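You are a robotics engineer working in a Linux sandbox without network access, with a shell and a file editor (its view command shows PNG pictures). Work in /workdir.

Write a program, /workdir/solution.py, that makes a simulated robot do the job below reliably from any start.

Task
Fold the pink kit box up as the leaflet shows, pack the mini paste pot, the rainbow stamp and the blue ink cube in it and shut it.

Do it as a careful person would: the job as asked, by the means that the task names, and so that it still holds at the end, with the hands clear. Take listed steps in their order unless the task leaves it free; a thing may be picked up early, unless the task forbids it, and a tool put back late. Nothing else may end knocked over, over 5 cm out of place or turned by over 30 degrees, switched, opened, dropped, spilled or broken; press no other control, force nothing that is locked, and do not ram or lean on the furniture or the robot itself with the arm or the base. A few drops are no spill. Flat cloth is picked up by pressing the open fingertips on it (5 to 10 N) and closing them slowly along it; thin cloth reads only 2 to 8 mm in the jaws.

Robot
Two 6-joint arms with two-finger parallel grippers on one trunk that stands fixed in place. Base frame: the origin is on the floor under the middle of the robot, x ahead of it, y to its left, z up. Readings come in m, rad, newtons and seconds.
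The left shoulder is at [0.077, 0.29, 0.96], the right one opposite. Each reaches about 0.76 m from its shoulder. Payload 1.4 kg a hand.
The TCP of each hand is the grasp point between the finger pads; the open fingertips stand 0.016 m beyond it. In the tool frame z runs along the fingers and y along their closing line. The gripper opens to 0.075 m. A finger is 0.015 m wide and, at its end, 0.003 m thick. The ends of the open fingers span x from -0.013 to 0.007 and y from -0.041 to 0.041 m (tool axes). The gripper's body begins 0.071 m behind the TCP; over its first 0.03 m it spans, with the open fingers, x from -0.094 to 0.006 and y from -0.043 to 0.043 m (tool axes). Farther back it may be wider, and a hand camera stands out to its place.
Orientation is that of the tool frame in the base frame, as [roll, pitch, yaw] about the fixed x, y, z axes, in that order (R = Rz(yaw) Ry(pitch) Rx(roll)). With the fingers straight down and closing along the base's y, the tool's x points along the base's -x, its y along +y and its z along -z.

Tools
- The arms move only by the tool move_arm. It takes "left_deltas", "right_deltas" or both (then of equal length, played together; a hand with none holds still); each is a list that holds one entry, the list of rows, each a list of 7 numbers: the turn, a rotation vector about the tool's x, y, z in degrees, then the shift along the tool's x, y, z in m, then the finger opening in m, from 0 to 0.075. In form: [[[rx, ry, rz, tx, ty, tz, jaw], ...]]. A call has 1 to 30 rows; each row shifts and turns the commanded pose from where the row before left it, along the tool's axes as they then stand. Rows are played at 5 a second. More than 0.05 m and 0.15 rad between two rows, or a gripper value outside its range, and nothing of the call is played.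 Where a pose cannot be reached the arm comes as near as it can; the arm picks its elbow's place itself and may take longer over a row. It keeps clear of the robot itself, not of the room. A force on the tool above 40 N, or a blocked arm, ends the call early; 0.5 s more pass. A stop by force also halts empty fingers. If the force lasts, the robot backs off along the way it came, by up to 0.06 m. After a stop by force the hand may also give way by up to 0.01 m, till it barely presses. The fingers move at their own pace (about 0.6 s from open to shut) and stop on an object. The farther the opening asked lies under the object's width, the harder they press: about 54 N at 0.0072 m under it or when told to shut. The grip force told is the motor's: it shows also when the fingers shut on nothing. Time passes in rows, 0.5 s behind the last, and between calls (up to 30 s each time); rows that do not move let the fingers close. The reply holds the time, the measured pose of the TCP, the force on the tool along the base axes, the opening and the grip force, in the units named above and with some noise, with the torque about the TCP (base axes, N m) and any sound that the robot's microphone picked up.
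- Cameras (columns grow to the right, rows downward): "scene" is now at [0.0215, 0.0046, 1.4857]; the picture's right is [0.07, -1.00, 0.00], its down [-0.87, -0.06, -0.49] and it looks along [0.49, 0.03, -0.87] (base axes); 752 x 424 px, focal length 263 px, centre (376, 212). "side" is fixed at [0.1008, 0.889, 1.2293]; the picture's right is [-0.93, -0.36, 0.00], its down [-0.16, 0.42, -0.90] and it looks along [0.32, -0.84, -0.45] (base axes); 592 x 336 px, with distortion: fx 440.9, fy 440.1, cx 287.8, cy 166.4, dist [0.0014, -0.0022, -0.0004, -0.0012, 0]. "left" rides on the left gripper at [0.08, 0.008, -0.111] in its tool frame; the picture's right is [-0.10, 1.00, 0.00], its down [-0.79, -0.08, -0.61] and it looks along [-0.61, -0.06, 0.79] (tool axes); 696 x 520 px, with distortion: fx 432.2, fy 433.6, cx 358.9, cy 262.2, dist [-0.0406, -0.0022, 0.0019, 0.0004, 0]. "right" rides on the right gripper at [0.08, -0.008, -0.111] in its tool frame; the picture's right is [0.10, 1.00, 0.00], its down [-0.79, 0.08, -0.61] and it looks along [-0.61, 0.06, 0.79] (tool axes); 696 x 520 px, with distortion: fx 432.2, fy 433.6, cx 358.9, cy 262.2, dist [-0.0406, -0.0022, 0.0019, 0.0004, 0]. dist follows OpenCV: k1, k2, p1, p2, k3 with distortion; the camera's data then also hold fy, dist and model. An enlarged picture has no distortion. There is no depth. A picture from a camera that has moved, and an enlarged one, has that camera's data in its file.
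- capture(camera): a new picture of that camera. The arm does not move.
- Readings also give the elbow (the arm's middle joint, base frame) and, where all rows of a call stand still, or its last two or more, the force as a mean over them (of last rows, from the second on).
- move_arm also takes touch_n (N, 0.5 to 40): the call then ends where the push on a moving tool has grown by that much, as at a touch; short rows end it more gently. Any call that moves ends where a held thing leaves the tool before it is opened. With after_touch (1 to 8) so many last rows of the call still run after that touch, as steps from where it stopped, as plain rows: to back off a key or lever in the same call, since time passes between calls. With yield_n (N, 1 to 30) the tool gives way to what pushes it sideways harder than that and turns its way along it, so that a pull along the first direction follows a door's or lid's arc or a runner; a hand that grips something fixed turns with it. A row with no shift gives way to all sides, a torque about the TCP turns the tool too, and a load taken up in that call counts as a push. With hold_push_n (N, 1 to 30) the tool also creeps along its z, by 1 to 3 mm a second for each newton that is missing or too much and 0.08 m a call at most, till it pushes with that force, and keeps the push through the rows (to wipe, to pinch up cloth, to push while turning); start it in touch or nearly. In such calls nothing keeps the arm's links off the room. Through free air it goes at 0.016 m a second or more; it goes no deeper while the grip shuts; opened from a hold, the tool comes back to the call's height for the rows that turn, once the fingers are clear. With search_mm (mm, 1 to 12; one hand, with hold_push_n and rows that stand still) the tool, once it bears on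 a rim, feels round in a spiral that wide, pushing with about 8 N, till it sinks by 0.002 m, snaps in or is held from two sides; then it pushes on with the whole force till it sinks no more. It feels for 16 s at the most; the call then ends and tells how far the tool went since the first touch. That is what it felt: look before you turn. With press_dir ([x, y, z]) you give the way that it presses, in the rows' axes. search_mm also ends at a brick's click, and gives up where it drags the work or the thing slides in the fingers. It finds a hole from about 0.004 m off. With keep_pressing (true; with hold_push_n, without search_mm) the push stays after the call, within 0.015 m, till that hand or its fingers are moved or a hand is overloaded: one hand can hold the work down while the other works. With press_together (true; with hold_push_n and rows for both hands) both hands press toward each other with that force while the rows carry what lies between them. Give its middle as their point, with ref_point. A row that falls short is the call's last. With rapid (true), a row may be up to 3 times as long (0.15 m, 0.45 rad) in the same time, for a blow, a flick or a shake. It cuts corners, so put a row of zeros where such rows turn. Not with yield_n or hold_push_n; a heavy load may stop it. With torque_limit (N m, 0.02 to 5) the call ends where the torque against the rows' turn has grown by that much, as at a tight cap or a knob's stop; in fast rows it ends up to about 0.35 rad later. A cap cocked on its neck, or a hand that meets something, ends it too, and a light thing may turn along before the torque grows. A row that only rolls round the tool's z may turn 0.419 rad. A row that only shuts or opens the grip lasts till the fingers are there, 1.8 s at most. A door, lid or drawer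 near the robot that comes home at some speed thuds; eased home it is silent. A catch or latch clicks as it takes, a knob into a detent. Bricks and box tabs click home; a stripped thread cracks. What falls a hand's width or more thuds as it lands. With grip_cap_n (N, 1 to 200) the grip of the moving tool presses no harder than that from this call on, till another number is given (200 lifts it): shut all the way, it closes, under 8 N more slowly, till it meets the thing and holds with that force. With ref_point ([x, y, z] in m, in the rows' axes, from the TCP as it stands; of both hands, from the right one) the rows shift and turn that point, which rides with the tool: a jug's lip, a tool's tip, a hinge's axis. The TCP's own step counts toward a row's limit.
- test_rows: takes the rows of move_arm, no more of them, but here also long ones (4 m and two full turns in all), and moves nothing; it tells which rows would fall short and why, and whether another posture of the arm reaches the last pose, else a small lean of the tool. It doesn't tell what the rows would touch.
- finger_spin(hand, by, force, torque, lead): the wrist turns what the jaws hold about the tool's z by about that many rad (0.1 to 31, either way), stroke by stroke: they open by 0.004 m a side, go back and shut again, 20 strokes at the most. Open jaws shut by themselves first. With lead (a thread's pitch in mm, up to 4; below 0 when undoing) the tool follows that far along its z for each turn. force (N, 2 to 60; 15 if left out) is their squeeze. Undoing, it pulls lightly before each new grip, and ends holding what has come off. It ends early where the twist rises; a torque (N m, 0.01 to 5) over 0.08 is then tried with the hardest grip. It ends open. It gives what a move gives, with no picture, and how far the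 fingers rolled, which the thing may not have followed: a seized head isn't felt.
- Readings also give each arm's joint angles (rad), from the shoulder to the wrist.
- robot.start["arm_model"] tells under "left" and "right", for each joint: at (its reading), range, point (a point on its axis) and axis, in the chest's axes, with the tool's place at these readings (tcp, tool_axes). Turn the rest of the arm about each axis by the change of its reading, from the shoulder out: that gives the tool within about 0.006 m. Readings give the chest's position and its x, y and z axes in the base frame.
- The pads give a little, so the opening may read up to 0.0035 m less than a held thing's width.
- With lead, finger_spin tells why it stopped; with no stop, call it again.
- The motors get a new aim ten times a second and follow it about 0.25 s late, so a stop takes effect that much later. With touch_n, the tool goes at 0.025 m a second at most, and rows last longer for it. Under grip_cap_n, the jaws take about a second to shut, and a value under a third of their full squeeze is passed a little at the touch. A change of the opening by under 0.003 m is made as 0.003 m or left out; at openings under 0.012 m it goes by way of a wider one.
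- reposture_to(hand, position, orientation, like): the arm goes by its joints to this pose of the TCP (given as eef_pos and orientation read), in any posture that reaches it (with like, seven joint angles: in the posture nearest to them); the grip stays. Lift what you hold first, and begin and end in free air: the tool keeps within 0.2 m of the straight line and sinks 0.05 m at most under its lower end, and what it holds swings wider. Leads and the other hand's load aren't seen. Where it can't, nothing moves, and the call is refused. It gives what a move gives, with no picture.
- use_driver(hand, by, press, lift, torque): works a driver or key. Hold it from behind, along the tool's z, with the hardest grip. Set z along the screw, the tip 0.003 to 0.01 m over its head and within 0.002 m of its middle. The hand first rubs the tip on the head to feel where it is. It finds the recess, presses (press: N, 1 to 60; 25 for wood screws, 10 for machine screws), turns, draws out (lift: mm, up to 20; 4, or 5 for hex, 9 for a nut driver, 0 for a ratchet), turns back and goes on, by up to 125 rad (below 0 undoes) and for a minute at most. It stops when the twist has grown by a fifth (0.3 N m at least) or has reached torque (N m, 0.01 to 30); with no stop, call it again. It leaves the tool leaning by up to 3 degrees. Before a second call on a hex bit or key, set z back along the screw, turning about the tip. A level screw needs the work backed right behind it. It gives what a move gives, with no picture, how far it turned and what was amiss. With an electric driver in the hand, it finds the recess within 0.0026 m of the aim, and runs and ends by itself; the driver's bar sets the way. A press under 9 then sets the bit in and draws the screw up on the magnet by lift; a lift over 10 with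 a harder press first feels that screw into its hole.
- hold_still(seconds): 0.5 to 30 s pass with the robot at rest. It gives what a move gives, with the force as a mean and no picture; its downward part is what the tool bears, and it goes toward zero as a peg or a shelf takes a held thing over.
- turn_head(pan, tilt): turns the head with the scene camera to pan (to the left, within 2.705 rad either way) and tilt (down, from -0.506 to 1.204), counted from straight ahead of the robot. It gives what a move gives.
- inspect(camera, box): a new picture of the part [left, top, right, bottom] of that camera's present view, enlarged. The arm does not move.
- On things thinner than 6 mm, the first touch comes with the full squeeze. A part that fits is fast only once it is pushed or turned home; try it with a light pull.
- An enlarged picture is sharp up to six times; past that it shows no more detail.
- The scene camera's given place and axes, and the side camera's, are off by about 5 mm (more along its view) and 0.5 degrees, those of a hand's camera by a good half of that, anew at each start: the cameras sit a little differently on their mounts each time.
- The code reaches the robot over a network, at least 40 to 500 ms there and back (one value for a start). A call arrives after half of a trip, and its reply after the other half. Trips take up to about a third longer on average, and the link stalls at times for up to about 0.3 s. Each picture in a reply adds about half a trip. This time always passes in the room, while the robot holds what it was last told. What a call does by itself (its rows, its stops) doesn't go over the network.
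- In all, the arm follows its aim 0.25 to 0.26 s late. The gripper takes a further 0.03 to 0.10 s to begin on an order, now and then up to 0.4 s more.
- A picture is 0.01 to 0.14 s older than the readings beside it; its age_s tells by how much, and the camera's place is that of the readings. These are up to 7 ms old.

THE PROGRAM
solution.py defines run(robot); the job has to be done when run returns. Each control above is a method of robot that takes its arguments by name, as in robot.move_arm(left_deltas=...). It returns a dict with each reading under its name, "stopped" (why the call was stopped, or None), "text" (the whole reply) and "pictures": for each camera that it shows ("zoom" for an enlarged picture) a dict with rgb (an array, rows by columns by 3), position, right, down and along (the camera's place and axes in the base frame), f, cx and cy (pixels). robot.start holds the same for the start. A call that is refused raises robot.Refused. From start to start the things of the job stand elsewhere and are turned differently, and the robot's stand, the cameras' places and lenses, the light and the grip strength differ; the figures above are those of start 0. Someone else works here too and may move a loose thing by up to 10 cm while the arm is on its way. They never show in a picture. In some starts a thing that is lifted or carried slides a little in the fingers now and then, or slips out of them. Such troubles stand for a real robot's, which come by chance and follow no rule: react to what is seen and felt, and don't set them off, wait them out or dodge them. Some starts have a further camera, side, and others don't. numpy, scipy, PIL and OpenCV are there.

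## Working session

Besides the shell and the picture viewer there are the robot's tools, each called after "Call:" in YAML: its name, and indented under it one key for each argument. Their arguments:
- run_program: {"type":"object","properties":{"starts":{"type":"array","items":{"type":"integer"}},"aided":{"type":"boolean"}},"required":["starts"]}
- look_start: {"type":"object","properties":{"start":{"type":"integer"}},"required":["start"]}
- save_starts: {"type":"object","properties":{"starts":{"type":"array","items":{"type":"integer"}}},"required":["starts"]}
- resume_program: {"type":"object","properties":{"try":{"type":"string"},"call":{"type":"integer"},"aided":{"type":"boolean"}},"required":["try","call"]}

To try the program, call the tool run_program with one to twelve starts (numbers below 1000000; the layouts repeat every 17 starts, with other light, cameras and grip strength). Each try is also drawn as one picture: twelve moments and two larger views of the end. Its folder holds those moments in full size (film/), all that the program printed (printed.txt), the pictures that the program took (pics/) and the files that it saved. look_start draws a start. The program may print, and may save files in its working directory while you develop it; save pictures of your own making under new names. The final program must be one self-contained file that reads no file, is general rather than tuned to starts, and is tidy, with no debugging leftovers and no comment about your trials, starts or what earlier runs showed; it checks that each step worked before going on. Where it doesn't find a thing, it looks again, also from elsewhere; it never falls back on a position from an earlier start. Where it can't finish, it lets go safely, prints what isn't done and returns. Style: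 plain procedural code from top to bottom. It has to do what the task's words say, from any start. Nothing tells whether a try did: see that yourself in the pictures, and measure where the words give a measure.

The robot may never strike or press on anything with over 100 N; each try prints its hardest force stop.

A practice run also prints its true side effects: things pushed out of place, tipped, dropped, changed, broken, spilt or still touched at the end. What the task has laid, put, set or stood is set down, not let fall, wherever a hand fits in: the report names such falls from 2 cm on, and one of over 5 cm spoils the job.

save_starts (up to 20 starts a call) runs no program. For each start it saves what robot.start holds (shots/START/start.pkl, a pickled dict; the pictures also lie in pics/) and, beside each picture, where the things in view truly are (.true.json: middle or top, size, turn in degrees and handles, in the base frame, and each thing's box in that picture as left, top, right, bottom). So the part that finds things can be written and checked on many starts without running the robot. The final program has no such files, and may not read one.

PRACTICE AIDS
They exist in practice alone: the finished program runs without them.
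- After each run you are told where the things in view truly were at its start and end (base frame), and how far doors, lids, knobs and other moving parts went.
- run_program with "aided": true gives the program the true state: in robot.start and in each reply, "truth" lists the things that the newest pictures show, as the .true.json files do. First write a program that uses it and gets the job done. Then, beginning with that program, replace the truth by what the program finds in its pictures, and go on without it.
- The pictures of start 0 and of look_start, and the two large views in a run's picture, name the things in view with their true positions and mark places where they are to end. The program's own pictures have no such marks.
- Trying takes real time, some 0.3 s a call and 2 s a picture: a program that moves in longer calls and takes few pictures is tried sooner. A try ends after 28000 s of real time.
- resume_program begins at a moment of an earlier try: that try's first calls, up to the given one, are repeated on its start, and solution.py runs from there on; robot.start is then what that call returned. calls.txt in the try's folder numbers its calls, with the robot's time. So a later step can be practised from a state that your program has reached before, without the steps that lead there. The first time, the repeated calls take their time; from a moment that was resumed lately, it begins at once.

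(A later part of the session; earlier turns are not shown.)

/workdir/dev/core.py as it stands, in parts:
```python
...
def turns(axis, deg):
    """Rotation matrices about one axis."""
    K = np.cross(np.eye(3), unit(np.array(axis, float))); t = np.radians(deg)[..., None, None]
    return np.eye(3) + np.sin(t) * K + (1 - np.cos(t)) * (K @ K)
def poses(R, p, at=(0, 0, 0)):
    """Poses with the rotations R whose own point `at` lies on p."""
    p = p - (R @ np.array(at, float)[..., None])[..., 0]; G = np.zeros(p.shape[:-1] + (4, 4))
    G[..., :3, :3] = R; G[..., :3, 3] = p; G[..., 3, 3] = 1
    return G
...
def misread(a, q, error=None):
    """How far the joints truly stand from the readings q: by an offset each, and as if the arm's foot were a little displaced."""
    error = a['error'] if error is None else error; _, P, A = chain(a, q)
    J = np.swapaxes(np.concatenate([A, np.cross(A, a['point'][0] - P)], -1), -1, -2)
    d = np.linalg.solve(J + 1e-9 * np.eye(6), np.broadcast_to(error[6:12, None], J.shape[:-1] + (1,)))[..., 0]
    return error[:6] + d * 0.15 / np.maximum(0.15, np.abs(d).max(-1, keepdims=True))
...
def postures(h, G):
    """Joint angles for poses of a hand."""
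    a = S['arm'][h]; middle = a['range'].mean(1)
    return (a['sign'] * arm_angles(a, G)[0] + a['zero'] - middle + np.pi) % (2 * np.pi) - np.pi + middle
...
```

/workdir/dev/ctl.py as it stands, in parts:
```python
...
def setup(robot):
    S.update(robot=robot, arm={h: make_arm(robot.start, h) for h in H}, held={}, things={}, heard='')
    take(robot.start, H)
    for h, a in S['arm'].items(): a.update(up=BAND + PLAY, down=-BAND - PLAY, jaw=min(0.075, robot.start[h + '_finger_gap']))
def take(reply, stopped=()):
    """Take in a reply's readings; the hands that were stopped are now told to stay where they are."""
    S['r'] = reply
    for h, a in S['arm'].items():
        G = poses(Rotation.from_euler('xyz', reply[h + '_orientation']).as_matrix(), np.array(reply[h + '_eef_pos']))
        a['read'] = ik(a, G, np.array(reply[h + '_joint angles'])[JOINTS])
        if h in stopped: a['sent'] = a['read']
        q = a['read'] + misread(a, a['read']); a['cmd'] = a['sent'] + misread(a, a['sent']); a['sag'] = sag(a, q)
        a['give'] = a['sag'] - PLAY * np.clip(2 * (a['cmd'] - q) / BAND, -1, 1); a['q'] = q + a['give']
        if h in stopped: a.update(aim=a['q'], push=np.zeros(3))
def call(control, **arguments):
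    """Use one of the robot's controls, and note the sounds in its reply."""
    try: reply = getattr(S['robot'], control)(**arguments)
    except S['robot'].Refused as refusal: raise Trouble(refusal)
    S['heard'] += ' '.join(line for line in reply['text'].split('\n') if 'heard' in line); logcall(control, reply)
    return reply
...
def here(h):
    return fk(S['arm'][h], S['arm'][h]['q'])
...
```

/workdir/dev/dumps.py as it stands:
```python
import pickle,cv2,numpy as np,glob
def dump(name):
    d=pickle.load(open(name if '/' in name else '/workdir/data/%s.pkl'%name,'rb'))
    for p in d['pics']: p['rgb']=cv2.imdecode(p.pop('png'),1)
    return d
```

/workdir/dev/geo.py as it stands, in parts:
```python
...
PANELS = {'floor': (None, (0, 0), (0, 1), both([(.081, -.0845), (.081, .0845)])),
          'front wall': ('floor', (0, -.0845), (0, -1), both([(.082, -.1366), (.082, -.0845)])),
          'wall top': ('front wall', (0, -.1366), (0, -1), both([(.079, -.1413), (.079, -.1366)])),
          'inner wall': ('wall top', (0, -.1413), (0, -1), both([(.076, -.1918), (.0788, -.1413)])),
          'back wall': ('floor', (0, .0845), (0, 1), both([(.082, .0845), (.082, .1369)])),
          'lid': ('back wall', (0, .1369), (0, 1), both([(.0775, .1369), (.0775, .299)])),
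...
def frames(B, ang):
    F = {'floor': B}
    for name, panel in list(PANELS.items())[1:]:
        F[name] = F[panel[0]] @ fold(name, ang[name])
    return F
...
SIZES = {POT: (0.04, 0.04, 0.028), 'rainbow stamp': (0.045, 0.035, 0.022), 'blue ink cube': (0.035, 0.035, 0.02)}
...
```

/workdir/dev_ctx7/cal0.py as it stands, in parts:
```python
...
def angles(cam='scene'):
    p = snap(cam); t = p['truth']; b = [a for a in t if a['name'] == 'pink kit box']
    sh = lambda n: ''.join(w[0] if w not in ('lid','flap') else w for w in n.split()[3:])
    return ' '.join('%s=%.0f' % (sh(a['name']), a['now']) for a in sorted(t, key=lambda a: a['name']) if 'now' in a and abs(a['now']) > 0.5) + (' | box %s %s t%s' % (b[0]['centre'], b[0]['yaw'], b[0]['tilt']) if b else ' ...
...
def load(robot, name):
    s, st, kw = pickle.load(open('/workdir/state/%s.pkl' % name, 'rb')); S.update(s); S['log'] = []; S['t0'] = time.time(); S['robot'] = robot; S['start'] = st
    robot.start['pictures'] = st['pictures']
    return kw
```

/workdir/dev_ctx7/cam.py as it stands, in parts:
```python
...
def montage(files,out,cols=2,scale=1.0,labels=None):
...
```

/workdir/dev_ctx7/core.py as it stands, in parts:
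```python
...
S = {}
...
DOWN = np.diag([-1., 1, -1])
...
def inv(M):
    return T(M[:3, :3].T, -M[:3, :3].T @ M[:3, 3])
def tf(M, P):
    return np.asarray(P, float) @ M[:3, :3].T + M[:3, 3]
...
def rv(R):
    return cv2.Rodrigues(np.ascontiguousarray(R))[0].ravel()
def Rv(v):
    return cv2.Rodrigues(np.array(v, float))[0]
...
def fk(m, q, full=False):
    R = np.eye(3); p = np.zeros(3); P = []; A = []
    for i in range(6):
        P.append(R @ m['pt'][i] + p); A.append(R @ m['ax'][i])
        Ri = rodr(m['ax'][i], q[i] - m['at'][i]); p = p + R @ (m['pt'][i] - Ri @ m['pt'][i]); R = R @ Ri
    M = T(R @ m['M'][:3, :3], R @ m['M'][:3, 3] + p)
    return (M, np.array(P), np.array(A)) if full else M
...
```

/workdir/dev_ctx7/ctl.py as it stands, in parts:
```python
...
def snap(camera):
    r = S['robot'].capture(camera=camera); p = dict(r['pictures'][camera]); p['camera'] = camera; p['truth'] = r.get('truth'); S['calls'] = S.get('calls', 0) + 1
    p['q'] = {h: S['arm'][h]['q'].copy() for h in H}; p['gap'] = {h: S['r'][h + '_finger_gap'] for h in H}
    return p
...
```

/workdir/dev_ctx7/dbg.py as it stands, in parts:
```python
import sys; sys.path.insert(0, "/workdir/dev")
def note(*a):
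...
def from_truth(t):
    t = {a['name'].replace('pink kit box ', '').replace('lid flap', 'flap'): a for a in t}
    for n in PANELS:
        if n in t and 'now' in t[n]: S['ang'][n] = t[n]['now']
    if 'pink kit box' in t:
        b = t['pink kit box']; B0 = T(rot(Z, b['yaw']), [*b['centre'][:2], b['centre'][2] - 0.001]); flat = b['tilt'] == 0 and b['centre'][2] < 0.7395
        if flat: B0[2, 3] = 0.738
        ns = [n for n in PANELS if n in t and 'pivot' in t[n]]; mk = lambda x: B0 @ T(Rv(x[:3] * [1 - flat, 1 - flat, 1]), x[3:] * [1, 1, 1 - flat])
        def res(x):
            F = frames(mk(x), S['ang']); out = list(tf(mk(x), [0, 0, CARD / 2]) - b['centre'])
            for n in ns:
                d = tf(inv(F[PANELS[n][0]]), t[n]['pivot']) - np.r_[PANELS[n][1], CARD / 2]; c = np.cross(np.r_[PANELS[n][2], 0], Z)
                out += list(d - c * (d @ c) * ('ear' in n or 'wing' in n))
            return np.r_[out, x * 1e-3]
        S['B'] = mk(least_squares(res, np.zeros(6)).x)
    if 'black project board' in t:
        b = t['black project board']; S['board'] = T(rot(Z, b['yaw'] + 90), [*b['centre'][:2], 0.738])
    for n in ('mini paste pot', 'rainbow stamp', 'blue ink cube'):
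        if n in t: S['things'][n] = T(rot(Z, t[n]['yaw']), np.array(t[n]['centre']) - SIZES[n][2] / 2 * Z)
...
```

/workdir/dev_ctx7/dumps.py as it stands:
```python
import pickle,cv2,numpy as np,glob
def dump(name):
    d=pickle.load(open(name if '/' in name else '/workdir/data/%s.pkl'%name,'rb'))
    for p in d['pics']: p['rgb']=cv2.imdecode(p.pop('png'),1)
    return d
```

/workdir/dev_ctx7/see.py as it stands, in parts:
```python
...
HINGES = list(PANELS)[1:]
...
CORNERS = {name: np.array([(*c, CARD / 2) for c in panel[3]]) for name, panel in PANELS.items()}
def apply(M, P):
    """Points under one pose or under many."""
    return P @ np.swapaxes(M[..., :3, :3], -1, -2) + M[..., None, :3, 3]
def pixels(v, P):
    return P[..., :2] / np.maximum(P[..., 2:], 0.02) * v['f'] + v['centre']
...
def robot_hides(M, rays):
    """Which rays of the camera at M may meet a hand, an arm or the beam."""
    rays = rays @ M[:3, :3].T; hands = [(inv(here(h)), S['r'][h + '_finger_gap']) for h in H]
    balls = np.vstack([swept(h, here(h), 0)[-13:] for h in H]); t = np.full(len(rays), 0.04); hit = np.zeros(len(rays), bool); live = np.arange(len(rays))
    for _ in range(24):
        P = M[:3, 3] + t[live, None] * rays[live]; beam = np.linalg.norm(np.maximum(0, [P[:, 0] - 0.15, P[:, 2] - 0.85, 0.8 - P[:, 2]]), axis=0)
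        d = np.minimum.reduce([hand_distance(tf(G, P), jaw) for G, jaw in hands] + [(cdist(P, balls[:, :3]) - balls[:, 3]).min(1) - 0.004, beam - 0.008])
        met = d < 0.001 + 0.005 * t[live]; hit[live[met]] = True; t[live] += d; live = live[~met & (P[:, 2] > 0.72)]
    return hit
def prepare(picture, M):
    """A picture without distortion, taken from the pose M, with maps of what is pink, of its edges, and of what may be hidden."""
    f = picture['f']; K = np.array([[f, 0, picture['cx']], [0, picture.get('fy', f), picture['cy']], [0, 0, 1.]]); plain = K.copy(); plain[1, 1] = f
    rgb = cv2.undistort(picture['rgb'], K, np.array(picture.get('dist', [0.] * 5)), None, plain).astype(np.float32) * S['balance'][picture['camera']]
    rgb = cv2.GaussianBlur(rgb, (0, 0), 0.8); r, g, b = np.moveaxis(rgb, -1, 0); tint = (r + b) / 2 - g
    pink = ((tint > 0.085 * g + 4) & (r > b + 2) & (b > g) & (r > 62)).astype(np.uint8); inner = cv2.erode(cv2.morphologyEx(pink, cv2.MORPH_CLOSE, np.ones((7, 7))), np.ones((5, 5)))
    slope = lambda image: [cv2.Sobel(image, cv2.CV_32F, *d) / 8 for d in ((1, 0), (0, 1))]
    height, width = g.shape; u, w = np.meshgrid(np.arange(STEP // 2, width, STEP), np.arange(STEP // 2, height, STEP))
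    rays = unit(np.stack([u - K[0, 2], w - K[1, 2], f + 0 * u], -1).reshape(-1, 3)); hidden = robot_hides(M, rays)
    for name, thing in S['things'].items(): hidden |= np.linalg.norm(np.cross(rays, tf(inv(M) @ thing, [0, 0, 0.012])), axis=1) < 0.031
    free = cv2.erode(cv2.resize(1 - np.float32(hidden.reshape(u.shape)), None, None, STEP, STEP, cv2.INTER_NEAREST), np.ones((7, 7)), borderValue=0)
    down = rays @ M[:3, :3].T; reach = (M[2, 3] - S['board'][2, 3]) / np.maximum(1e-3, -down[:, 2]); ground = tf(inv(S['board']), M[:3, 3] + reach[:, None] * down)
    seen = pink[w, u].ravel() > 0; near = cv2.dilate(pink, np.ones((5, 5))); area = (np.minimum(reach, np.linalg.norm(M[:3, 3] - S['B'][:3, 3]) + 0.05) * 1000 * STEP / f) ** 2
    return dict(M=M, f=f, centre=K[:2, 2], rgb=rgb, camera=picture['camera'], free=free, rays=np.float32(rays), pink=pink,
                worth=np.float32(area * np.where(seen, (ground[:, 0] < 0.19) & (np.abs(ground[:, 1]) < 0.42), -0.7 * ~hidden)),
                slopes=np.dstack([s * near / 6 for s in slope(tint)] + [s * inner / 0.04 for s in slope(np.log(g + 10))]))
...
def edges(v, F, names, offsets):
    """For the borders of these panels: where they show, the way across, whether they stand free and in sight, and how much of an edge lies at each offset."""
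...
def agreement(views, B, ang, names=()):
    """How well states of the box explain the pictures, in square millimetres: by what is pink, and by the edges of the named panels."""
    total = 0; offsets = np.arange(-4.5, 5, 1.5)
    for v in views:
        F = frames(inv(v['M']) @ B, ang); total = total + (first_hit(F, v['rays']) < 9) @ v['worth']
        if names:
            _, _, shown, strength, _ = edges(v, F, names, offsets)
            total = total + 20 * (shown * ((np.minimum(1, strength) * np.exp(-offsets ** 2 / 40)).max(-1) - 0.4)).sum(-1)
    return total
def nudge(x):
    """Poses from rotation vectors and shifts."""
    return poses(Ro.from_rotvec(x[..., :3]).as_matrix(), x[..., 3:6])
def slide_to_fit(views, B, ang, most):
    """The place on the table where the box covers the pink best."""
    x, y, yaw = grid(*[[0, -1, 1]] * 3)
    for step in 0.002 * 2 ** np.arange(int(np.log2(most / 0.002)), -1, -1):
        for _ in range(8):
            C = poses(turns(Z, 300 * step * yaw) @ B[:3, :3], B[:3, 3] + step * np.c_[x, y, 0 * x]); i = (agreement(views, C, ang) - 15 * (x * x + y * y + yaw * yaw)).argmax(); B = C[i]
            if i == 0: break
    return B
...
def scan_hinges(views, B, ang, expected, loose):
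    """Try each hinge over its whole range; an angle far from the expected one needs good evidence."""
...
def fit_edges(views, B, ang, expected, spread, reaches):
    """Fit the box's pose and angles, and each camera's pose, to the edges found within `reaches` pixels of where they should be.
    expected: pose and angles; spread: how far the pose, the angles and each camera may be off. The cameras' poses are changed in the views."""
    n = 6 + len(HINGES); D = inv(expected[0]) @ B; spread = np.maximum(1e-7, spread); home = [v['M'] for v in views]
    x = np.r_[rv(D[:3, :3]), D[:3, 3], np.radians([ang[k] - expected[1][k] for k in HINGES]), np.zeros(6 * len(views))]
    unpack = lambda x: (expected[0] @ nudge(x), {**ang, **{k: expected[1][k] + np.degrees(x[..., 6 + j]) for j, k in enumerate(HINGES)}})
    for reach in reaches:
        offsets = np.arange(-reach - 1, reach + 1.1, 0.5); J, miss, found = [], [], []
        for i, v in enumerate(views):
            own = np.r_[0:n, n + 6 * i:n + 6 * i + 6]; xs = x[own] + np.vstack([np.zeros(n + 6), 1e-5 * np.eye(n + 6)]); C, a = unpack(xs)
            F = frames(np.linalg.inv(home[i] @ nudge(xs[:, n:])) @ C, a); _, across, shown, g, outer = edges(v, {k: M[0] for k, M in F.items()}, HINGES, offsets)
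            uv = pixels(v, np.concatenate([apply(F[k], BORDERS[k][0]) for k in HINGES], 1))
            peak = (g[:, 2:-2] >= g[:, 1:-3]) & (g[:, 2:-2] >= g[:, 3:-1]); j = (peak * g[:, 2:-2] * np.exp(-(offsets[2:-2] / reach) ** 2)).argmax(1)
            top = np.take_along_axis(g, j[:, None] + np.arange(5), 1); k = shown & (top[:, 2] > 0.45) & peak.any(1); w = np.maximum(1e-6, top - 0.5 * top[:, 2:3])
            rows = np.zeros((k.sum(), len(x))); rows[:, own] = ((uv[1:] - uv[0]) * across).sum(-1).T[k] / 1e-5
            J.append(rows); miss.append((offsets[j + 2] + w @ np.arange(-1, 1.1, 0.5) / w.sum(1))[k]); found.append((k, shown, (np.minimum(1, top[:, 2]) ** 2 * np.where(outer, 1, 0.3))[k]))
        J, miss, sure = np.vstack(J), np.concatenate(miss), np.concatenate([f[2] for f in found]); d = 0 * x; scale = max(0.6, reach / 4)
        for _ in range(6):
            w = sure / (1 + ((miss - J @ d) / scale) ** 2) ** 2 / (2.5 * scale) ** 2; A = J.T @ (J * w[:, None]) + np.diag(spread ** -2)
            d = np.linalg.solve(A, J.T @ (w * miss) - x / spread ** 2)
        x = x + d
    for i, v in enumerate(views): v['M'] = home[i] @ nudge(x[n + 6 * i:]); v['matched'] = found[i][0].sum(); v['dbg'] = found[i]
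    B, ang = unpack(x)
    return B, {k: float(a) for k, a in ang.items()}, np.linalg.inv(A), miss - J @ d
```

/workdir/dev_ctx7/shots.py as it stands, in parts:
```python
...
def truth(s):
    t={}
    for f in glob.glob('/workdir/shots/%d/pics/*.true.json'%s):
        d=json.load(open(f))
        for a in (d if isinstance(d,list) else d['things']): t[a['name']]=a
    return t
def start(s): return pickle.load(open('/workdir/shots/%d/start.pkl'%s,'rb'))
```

```bash
cd /workdir && python3 - <<'P'
s=open('dev/see.py').read()
s=s.replace('''def apply(M, P):
    """Points under one pose or under many."""
    return P @ np.swapaxes(M[..., :3, :3], -1, -2) + M[..., None, :3, 3]
''','').replace('apply(','tf(').replace('''def nudge(x):
    """Poses from rotation vectors and shifts."""
    return poses(Ro.from_rotvec(x[..., :3]).as_matrix(), x[..., 3:6])
''','').replace("S['r'][h + '_finger_gap']","gap(h)").replace('np.linalg.inv','inv').replace("(2.5 * scale) ** 2","scale ** 2").replace("rv(D[:3, :3])","rv(D)")
s=s.replace("J, miss, found","J, off, found").replace("miss.append","off.append").replace("J, miss, sure = np.vstack(J), np.concatenate(miss)","J, off, sure = np.vstack(J), np.concatenate(off)").replace("(miss - J @ d)","(off - J @ d)").replace("w * miss","w * off").replace("miss - J @ d","off - J @ d")
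s+='''def camera_pose(picture):
    return poses(Rv(rv(np.array([picture['right'], picture['down'], picture['along']]).T)), np.array(picture['position']))
def white_balance(rgb):
    """Gains that make the table and the walls grey."""
    p = rgb.reshape(-1, 3).astype(np.float32); p = p[(p.min(1) > 110) & (p.max(1) < 250) & (np.ptp(p, axis=1) < 0.17 * p[:, 1])]
    return np.median(p[:, 1:2] / p, 0) if len(p) > 100 else np.ones(3, np.float32)
def eye(h):
    return here(h) @ S['arm'][h]['mount'] @ nudge(S['arm'][h]['error'][12:])
def hand_view(h):
    return prepare(h, call('capture', camera=h)['pictures'][h], eye(h))
def scene_view(P):
    """An enlarged picture of the part of the scene that holds the points P."""
    p = S['scene']; size = np.array(p['rgb'].shape[1::-1]); uv = pixels(dict(f=p['f'], centre=[p['cx'], p['cy']]), tf(inv(camera_pose(p)), P))
    low, high = uv.min(0) - 12, uv.max(0) + 12; half = np.clip(((high - low) / size).max(), 1 / 6, 1) * size / 2; middle = np.clip((low + high) / 2, half, size - half)
    p = call('inspect', camera='scene', box=[int(v) for v in (*(middle - half), *(middle + half))])['pictures']['zoom']
    return prepare('scene', p, S['scene fix'] @ camera_pose(p))
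def fit_box(views, loose=HINGES):
    """Measure the box's pose and the angles of its hinges."""
    B, ang = S['B'], S['ang']; cameras = np.concatenate([np.repeat([0.005, 0.0012] if v['camera'] in H else [0.0005, 0.0004], 3) for v in views]); homes = [v['M'] for v in views]
    hinges = np.radians([0 if n not in loose else 3 if n == 'wall top' else 8 for n in HINGES])
    if not S['held']: B = slide_to_fit(views, B, ang, 0.016)
    for reaches in ((8, 4), (4, 2)):
        ang = scan_hinges(views, B, ang, S['ang'], loose)
        for v, M in zip(views, homes): v['M'] = M
        B, new, cov, _ = fit_edges(views, B, ang, (B, ang), np.r_[0.02, 0.02, 0.05, 0.006, 0.006, 0.002, hinges, cameras], reaches)
        ang.update({n: new[n] for n, var in zip(HINGES, np.diag(cov)[6:]) if var < np.radians(4) ** 2})
    S['B'], S['ang'] = B, ang
'''
s=s.replace("def prepare(picture, M):","def prepare(camera, picture, M):").replace("S['balance'][picture['camera']]","S['balance'][camera]").replace("camera=picture['camera']","camera=camera")
open('dev/see.py','w').write(s)
P
cat > dev/cal.py <<'E'
# ---- calibration ---------------------------------------------------------------------------
FLAT = dict.fromkeys(PANELS, 0.)
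def fit_camera(v, turn, shift, reaches):
    """Fit a camera's pose to the flat blank; gives the weights of that pose, or nothing if the blank is not well seen."""
    _, _, cov, off = fit_edges([v], S['B'], FLAT, (S['B'], FLAT), np.r_[np.zeros(6 + len(HINGES)), [turn] * 3, [shift] * 3], reaches)
    if (np.abs(off) < 0.5).sum() < max(50, 0.7 * len(off)): return None
    return np.linalg.cholesky(inv(0.1 * cov[-6:, -6:] + np.diag(np.repeat([0.002, 0.0006], 3) ** 2))).T
def fit_arms(seen):
    """Find the arms' errors, and the blank's true place, from the poses in which the hand cameras saw it."""
    spread = np.r_[np.tile(np.r_[np.radians([0.6, 0.6, 0.6, 4, 2.5, 3, 0.4, 1, 0.4]), [0.025] * 3, [0.005] * 3, [0.003] * 3], 2), 0.008, 0.008, 0.008, 0.01]
    place = lambda x: S['first B'] @ nudge(np.r_[0, 0, x[36:]])
    def misfit(z):
        x = z * spread; out = [z]
        for error, (h, a) in zip((x[:18], x[18:36]), S['arm'].items()):
            G = poses(DOWN, np.array([0.35, a['point'][0, 1], 0.87])); q = postures(h, G)
            out.append((fk(a, q + misread(a, q, error)) - G)[:3, 3] / 0.003)
            if not seen[h]: continue
            read, give, M, W = map(np.array, zip(*seen[h]))
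            E = inv(place(x) @ M) @ fk(a, read + misread(a, read, error) + give) @ a['mount'] @ nudge(error[12:])
            out.append(np.einsum('nij,nj->ni', W, np.c_[rv(E), E[:, :3, 3]]).ravel())
        return np.concatenate(out)
    fit = least_squares(misfit, np.zeros(40), loss='soft_l1', f_scale=2, max_nfev=25); x = fit.x * spread; D = place(x) @ inv(S['B'])
    for name in ('B', 'board', 'scene fix'): S[name] = D @ S[name]
    for name, thing in S['things'].items(): S['things'][name] = D @ thing
    for error, a in zip((x[:18], x[18:36]), S['arm'].values()): a['error'] = error
    take(S['r'])
    for a in S['arm'].values(): a['aim'] = a['q']
    return np.abs(fit.fun[40:]).mean()
E
cat > dev/vt.py <<'E'
import sys,time,pickle; sys.path.insert(0,'/workdir/dev')
import numpy as np; np.set_printoptions(precision=4, suppress=True, linewidth=200)
for n in 'core ctl geo see cal things'.split(): exec(compile(open('/workdir/dev/%s.py'%n).read(),n,'exec'))
import dumps, shots, cam, glob
class Fake:
    def __init__(self,s): self.start=shots.start(s)
def pose(r,h): return poses(Rotation.from_euler('xyz',r[h+'_orientation']).as_matrix(),np.array(r[h+'_eef_pos']))
def boot(s):
    S.clear(); setup(Fake(s)); st=S['robot'].start; S['balance']={c:white_balance(st['pictures'][c]['rgb']) for c in ('scene',)+H}; S['scene fix']=np.eye(4); S['scene']=st['pictures']['scene']
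    for h in H: S['arm'][h]['mount']=inv(pose(st,h))@camera_pose(st['pictures'][h])
def truth_of(s):
    t=shots.truth(s); b=t['pink kit box']; S['B']=poses(turns(Z,b['yaw']),np.r_[b['centre'][:2],.738]); b=t['black project board']; S['board']=poses(turns(Z,b['yaw']+90),np.r_[b['centre'][:2],.738]); S['ang']=dict(FLAT)
    S['things']={n:poses(turns(Z,t[n]['yaw']),np.array(t[n]['centre'])-SIZES[n][2]/2*Z) for n in SIZES if n in t}
def open_dump(name,fix=None):
    d=dumps.dump(name); s=int(name.split('/')[-1][1:].split('_')[0]); boot(s); err=pickle.load(open('/workdir/data/errs.pkl','rb'))[s]; vs=[]
    S.update(board=d['board'],B=d['prior'][0],ang=dict(d['prior'][1]),things=dict(d['prior'][2]),held=d['prior'][3],r={h+'_finger_gap':d['pics'][0]['gap'][h] for h in H})
    for h,a in S['arm'].items(): a['error']=err[h]; q=d['pics'][0]['q'][h]; a['q']=q+misread(a,q)
    return d,[prepare(p['camera'],p,eye(p['camera']) if p['camera'] in H else (np.eye(4) if fix is None else fix)@camera_pose(p)) for p in d['pics']]
def draw(v,B,ang,scale=1):
    im=np.ascontiguousarray(np.clip(v['rgb'],0,255).astype(np.uint8)[:,:,::-1]); h,w=im.shape[:2]; im[...,0][cv2.copyMakeBorder(v['free'],0,9,0,9,0)[:h,:w]<.5]=110
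    uv,n,shown,g,_=edges(v,frames(inv(v['M'])@B,ang),HINGES,np.arange(-1,1.1,.5))
    for p,s,q in zip(uv,shown,g.max(1)):
        if s: cv2.circle(im,tuple(np.round(p*16).astype(int)),20,(0,255,0) if q>.45 else (0,0,255),-1,cv2.LINE_AA,4)
    return im
short=lambda n:''.join(w[0] for w in n.split()) if n!='flap' else 'flap'
E
touch dev/things.py
cat > /tmp/t2.py <<'E'
exec(open('/workdir/dev/vt.py').read())
errs={}
for s in (10,6,1):
    boot(s); truth_of(s); out,arm,B=pickle.load(open('data/calm_%d.pkl'%s,'rb')); seen={h:[] for h in H}; S['first B']=S['B']=B
    for o in out:
        if o['e']>.12: continue
        h=o['h']; a=S['arm'][h]; a['sent']=o['cmd']; take(o['r']); seen[h].append((a['read'],a['give'],inv(B)@o['M'],np.linalg.cholesky(inv(.016*o['cov']+np.diag(np.repeat([.002,.0006],3)**2))).T))
    t=time.time(); e=fit_arms(seen); D=inv(B)@S['B']; print(s,'%.2f %.1fs'%(e,time.time()-t),D[:3,3]*1e3,np.degrees(rv(D)))
    D=B@inv(S['B']); errs[s]={}
    for h,a in S['arm'].items():
        x=a['error'].copy(); x[6:9]+=rv(D); x[9:12]+=tf(D,a['point'][0])-a['point'][0]; errs[s][h]=x
x=dumps.dump('d5_0042')['arm']; errs[5]={h:x[h]['x'][np.r_[0:6,12:18,6:12]] for h in H}
pickle.dump(errs,open('data/errs.pkl','wb'))
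E
OMP_NUM_THREADS=1 python3 /tmp/t2.py
cat > /tmp/t1.py <<'E'
exec(open('/workdir/dev/vt.py').read())
def scene_fix(s):
    f=sorted(glob.glob('data/d%d_*.pkl'%s))[0]; d,vs=open_dump('./'+f); v=vs[0]; B=S['B']=d['post'][0]; M=v['M']
    v['M']=B@inv(slide_to_fit([v],B,FLAT,.016))@M; fit_camera(v,.01,.01,(8,4,2,2)); return v['M']@inv(M)
s=int(sys.argv[1]); fix=scene_fix(s); pick=sys.argv[2:]; ims=[]; T0=time.time()
for f in sorted(glob.glob('data/d%d_*.pkl'%s)):
    if pick and f[-8:-4].lstrip('0') not in pick: continue
    d,vs=open_dump('./'+f,fix); prior=dict(S['ang']); fit_box(vs); B,ang,_=d['post']; D=inv(B)@S['B']
    for A in (ang,S['ang'],prior): A['inner wall']+=A['wall top']
    print(f[-7:-4],''.join(v['camera'][0] for v in vs),'H'*len(S['held']),*(D[:3,3]*1e3).round().astype(int),'r%.1f'%np.degrees(np.linalg.norm(rv(D))),*['%s %.0f>%.0f(%.0f)'%(short(n),prior[n],S['ang'][n],ang[n]) for n in HINGES if abs(S['ang'][n]-ang[n])>3.5 and n!='wall top'])
    S['ang']['inner wall']-=S['ang']['wall top']
    if pick: ims+=[draw(v,S['B'],S['ang']) for v in vs]
if pick: cam.montage(ims,'/tmp/a.png',3,.85,['']*19)
print(time.time()-T0)
E
export OMP_NUM_THREADS=1; python3 /tmp/t1.py 5
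```

```text
10 0.96 0.8s [-0.8842  2.0244  0.9733] [0.    0.    0.247]
6 0.86 0.8s [-0.9441 -0.0781  1.1226] [0.     0.     0.1032]
1 0.89 0.8s [-0.4986 -0.1821  1.0785] [ 0.      0.     -0.1029]
042 slr  0 0 -1 r0.5 rbe 0>16(0)
046 sr  0 0 -1 r0.1 bw -0>5(-0) l 0>-6(0)
064 slr  0 0 0 r0.4 rbe 0>12(0)
068 sl  0 0 -1 r0.2 rs -0>5(-0)
081 s  0 0 1 r0.1 iw -0>-6(0) rbe 0>12(0)
087 sr  0 0 0 r0.3 iw 0>-6(0) l 0>-4(0) llw 0>4(0)
110 sl H 0 1 0 r0.4 iw 0>11(0) bw -0>4(-0) l 0>-5(0) llw 0>-4(0) rfe -0>12(0)
133 slr  0 1 0 r0.0
136 sl  0 0 -1 r0.2 bw 0>5(0) l -1>-7(-1) rlw 12>8(12)
162 slr  0 0 0 r0.2
165 sl  1 0 0 r0.3 bw 0>6(0) l -1>-7(-1) rs 81>85(80)
184 slr  0 1 -1 r0.1
190 sr  1 0 0 r0.7 fw 0>6(0) iw 0>-11(0) bw 0>-4(0) l -0>7(-0) flap 0>-4(0) rs 80>85(80) rlw 12>17(12)
211 slr  0 0 0 r0.1 rs 80>76(80)
215 sl  0 0 -1 r0.4 iw 1>11(1) bw 0>4(0)
234 slr  0 0 0 r0.2
238 sr  1 0 0 r0.1
260 slr  0 0 -1 r0.2 ls 80>88(80)
264 sr  0 1 0 r0.2
283 slr  0 0 0 r0.1
287 sl  0 0 -2 r0.9 fw 0>-6(0) iw 1>13(1) llw -0>4(-0)
307 slr  0 1 0 r0.2
310 sr  1 0 -1 r0.2
329 slr  1 1 0 r1.1
332 sl  0 1 1 r0.3 bw 1>-6(-2) l 1>6(1)
343 sr H 0 0 0 r0.2 fw 23>26(23) iw 1>-3(1) l 1>-2(1)
363 sr H 1 0 -1 r0.3 lfe 80>83(88) rs 75>87(75) rfe 82>80(84)
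398 slr  0 0 -1 r0.7 iw 180>191(178)
401 sr  0 0 -3 r0.9 iw 178>185(178) bw -2>5(-2) l 1>-5(1) lfe 90>96(90)
417 sl H 0 0 -1 r0.5 iw 178>132(180) rfe 90>77(90)
431 slr H 0 0 -5 r1.0 iw 180>185(180) bw -4>1(-4) l 2>-2(2)
435 sl H 0 0 -1 r0.3
449 slr H 0 0 -4 r1.0 iw 180>185(180) bw -4>1(-4) l 2>-3(2) lfe 90>94(90)
452 sl H 1 2 3 r4.4 fw 90>93(90) iw 180>80(180) bw -4>-10(-4) llw -1>8(-1)
456 sl H 1 1 1 r2.3 iw 180>82(180) lfe 90>82(90) lbe 99>103(99) llw -1>10(-1) rlw 12>5(12)
475 slr H 0 1 -1 r0.3 iw 180>185(180) flap 0>-5(0) lfe 90>95(90)
478 sl H 0 0 -5 r0.7 fw 90>86(90) iw 180>74(180) l 7>3(7) flap 0>-5(0) lfe 90>79(90) llw -1>6(-1)
483 sl H 0 0 -2 r0.6 iw 180>158(180) flap 0>-16(-9) lfe 90>82(90)
498 slr H 0 1 -2 r0.2 iw 180>185(180) flap 0>-6(0) lfe 90>96(90)
501 sl H 0 1 -3 r0.3 iw 180>77(180) flap 0>-4(0) lfe 90>80(90)
505 sl H 0 2 -2 r0.4 iw 180>73(180) flap 0>-3(-9) lfe 90>79(90)
528 slr  0 2 -4 r0.2 lfe 90>94(85) rfe 90>98(85)
531 sr  0 0 -2 r0.9
553 slr  0 1 -2 r0.9
556 sr  -1 0 -3 r1.2 rs 86>90(86) rfe 85>96(85)
560 slr  0 1 -3 r0.9
563 sr  0 0 -2 r1.2
583 slr  0 0 -3 r0.9
586 sr  0 0 -4 r1.2
604 slr  0 0 -3 r1.3
608 sr  0 0 -3 r0.2
623 sl H 0 1 -2 r0.8 fw 52>81(90) iw 112>109(104) lfe 85>85(108) rfe 85>80(90)
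639 sr  -1 -7 -5 r3.3 fw 90>65(90) iw 104>74(42) bw 90>79(91) l 62>70(61) flap 61>65(61) ls 92>84(91) lfe 108>112(89) llw 93>72(93)
646 slr  -1 -37 1 r1.4 bw 91>36(91) l 61>40(32) lfe 89>91(84) lbe 98>93(98) rfe 85>89(85) rbe 98>94(98)
649 sr  -2 10 -1 r1.3 fw 51>44(55) iw 85>117(112) bw 91>53(44) l 32>25(32) ls 86>90(86) rbe 98>108(98)
655 slr  0 0 -2 r0.6 lfe 88>90(82) rfe 88>96(83)
98.68197822570801
```

```bash
cd /workdir; ls; ls dev dev_ctx7; wc -l dev/*.py; cat mk.sh 2>/dev/null || cat dev/mk.sh
```

```text
__pycache__
alltruth.py
data
dev
dev_ctx3
dev_ctx6
dev_ctx7
geo.py
mk.sh
off.sh
pics
runs
shots
solution.py
start0
state
v.sh
dev:
__pycache__
act.py
all.txt
base0.py
cal.py
cal0.py
cam.py
core.py
ctl.py
dbg.py
dumps.py
fitcol.py
fresh.txt
geo.py
job1.py
job2.py
job3.py
job4.py
job5.py
kin.py
plot.py
see.py
shoehorn_body.txt
shots.py
things.py
vis0.py
vt.py

dev_ctx7:
__pycache__
act.py
all.txt
base0.py
cal0.py
cam.py
core.py
ctl.py
dbg.py
dumps.py
fitcol.py
fresh.txt
geo.py
job1.py
job2.py
job3.py
job4.py
job5.py
kin.py
plot.py
see.py
shoehorn_body.txt
shots.py
vis0.py
vt.py
   207 dev/act.py
    39 dev/base0.py
    28 dev/cal.py
    60 dev/cal0.py
    22 dev/cam.py
   111 dev/core.py
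   115 dev/ctl.py
   100 dev/dbg.py
     5 dev/dumps.py
    41 dev/fitcol.py
   110 dev/geo.py
   148 dev/job1.py
    47 dev/job2.py
    60 dev/job3.py
    61 dev/job4.py
    59 dev/job5.py
    28 dev/kin.py
    15 dev/plot.py
   146 dev/see.py
     8 dev/shots.py
     0 dev/things.py
    58 dev/vis0.py
    25 dev/vt.py
  1493 total
#!/bin/bash
# usage: mk.sh [outfile] < body
o=${1:-solution.py}
(cat dev/core.py; tail -n +2 dev/vis0.py; cat dev/ctl.py dev/cal0.py dev/geo.py dev/act.py dev/job?.py dev/dbg.py; cat) > $o; python3 -m py_compile $o
```

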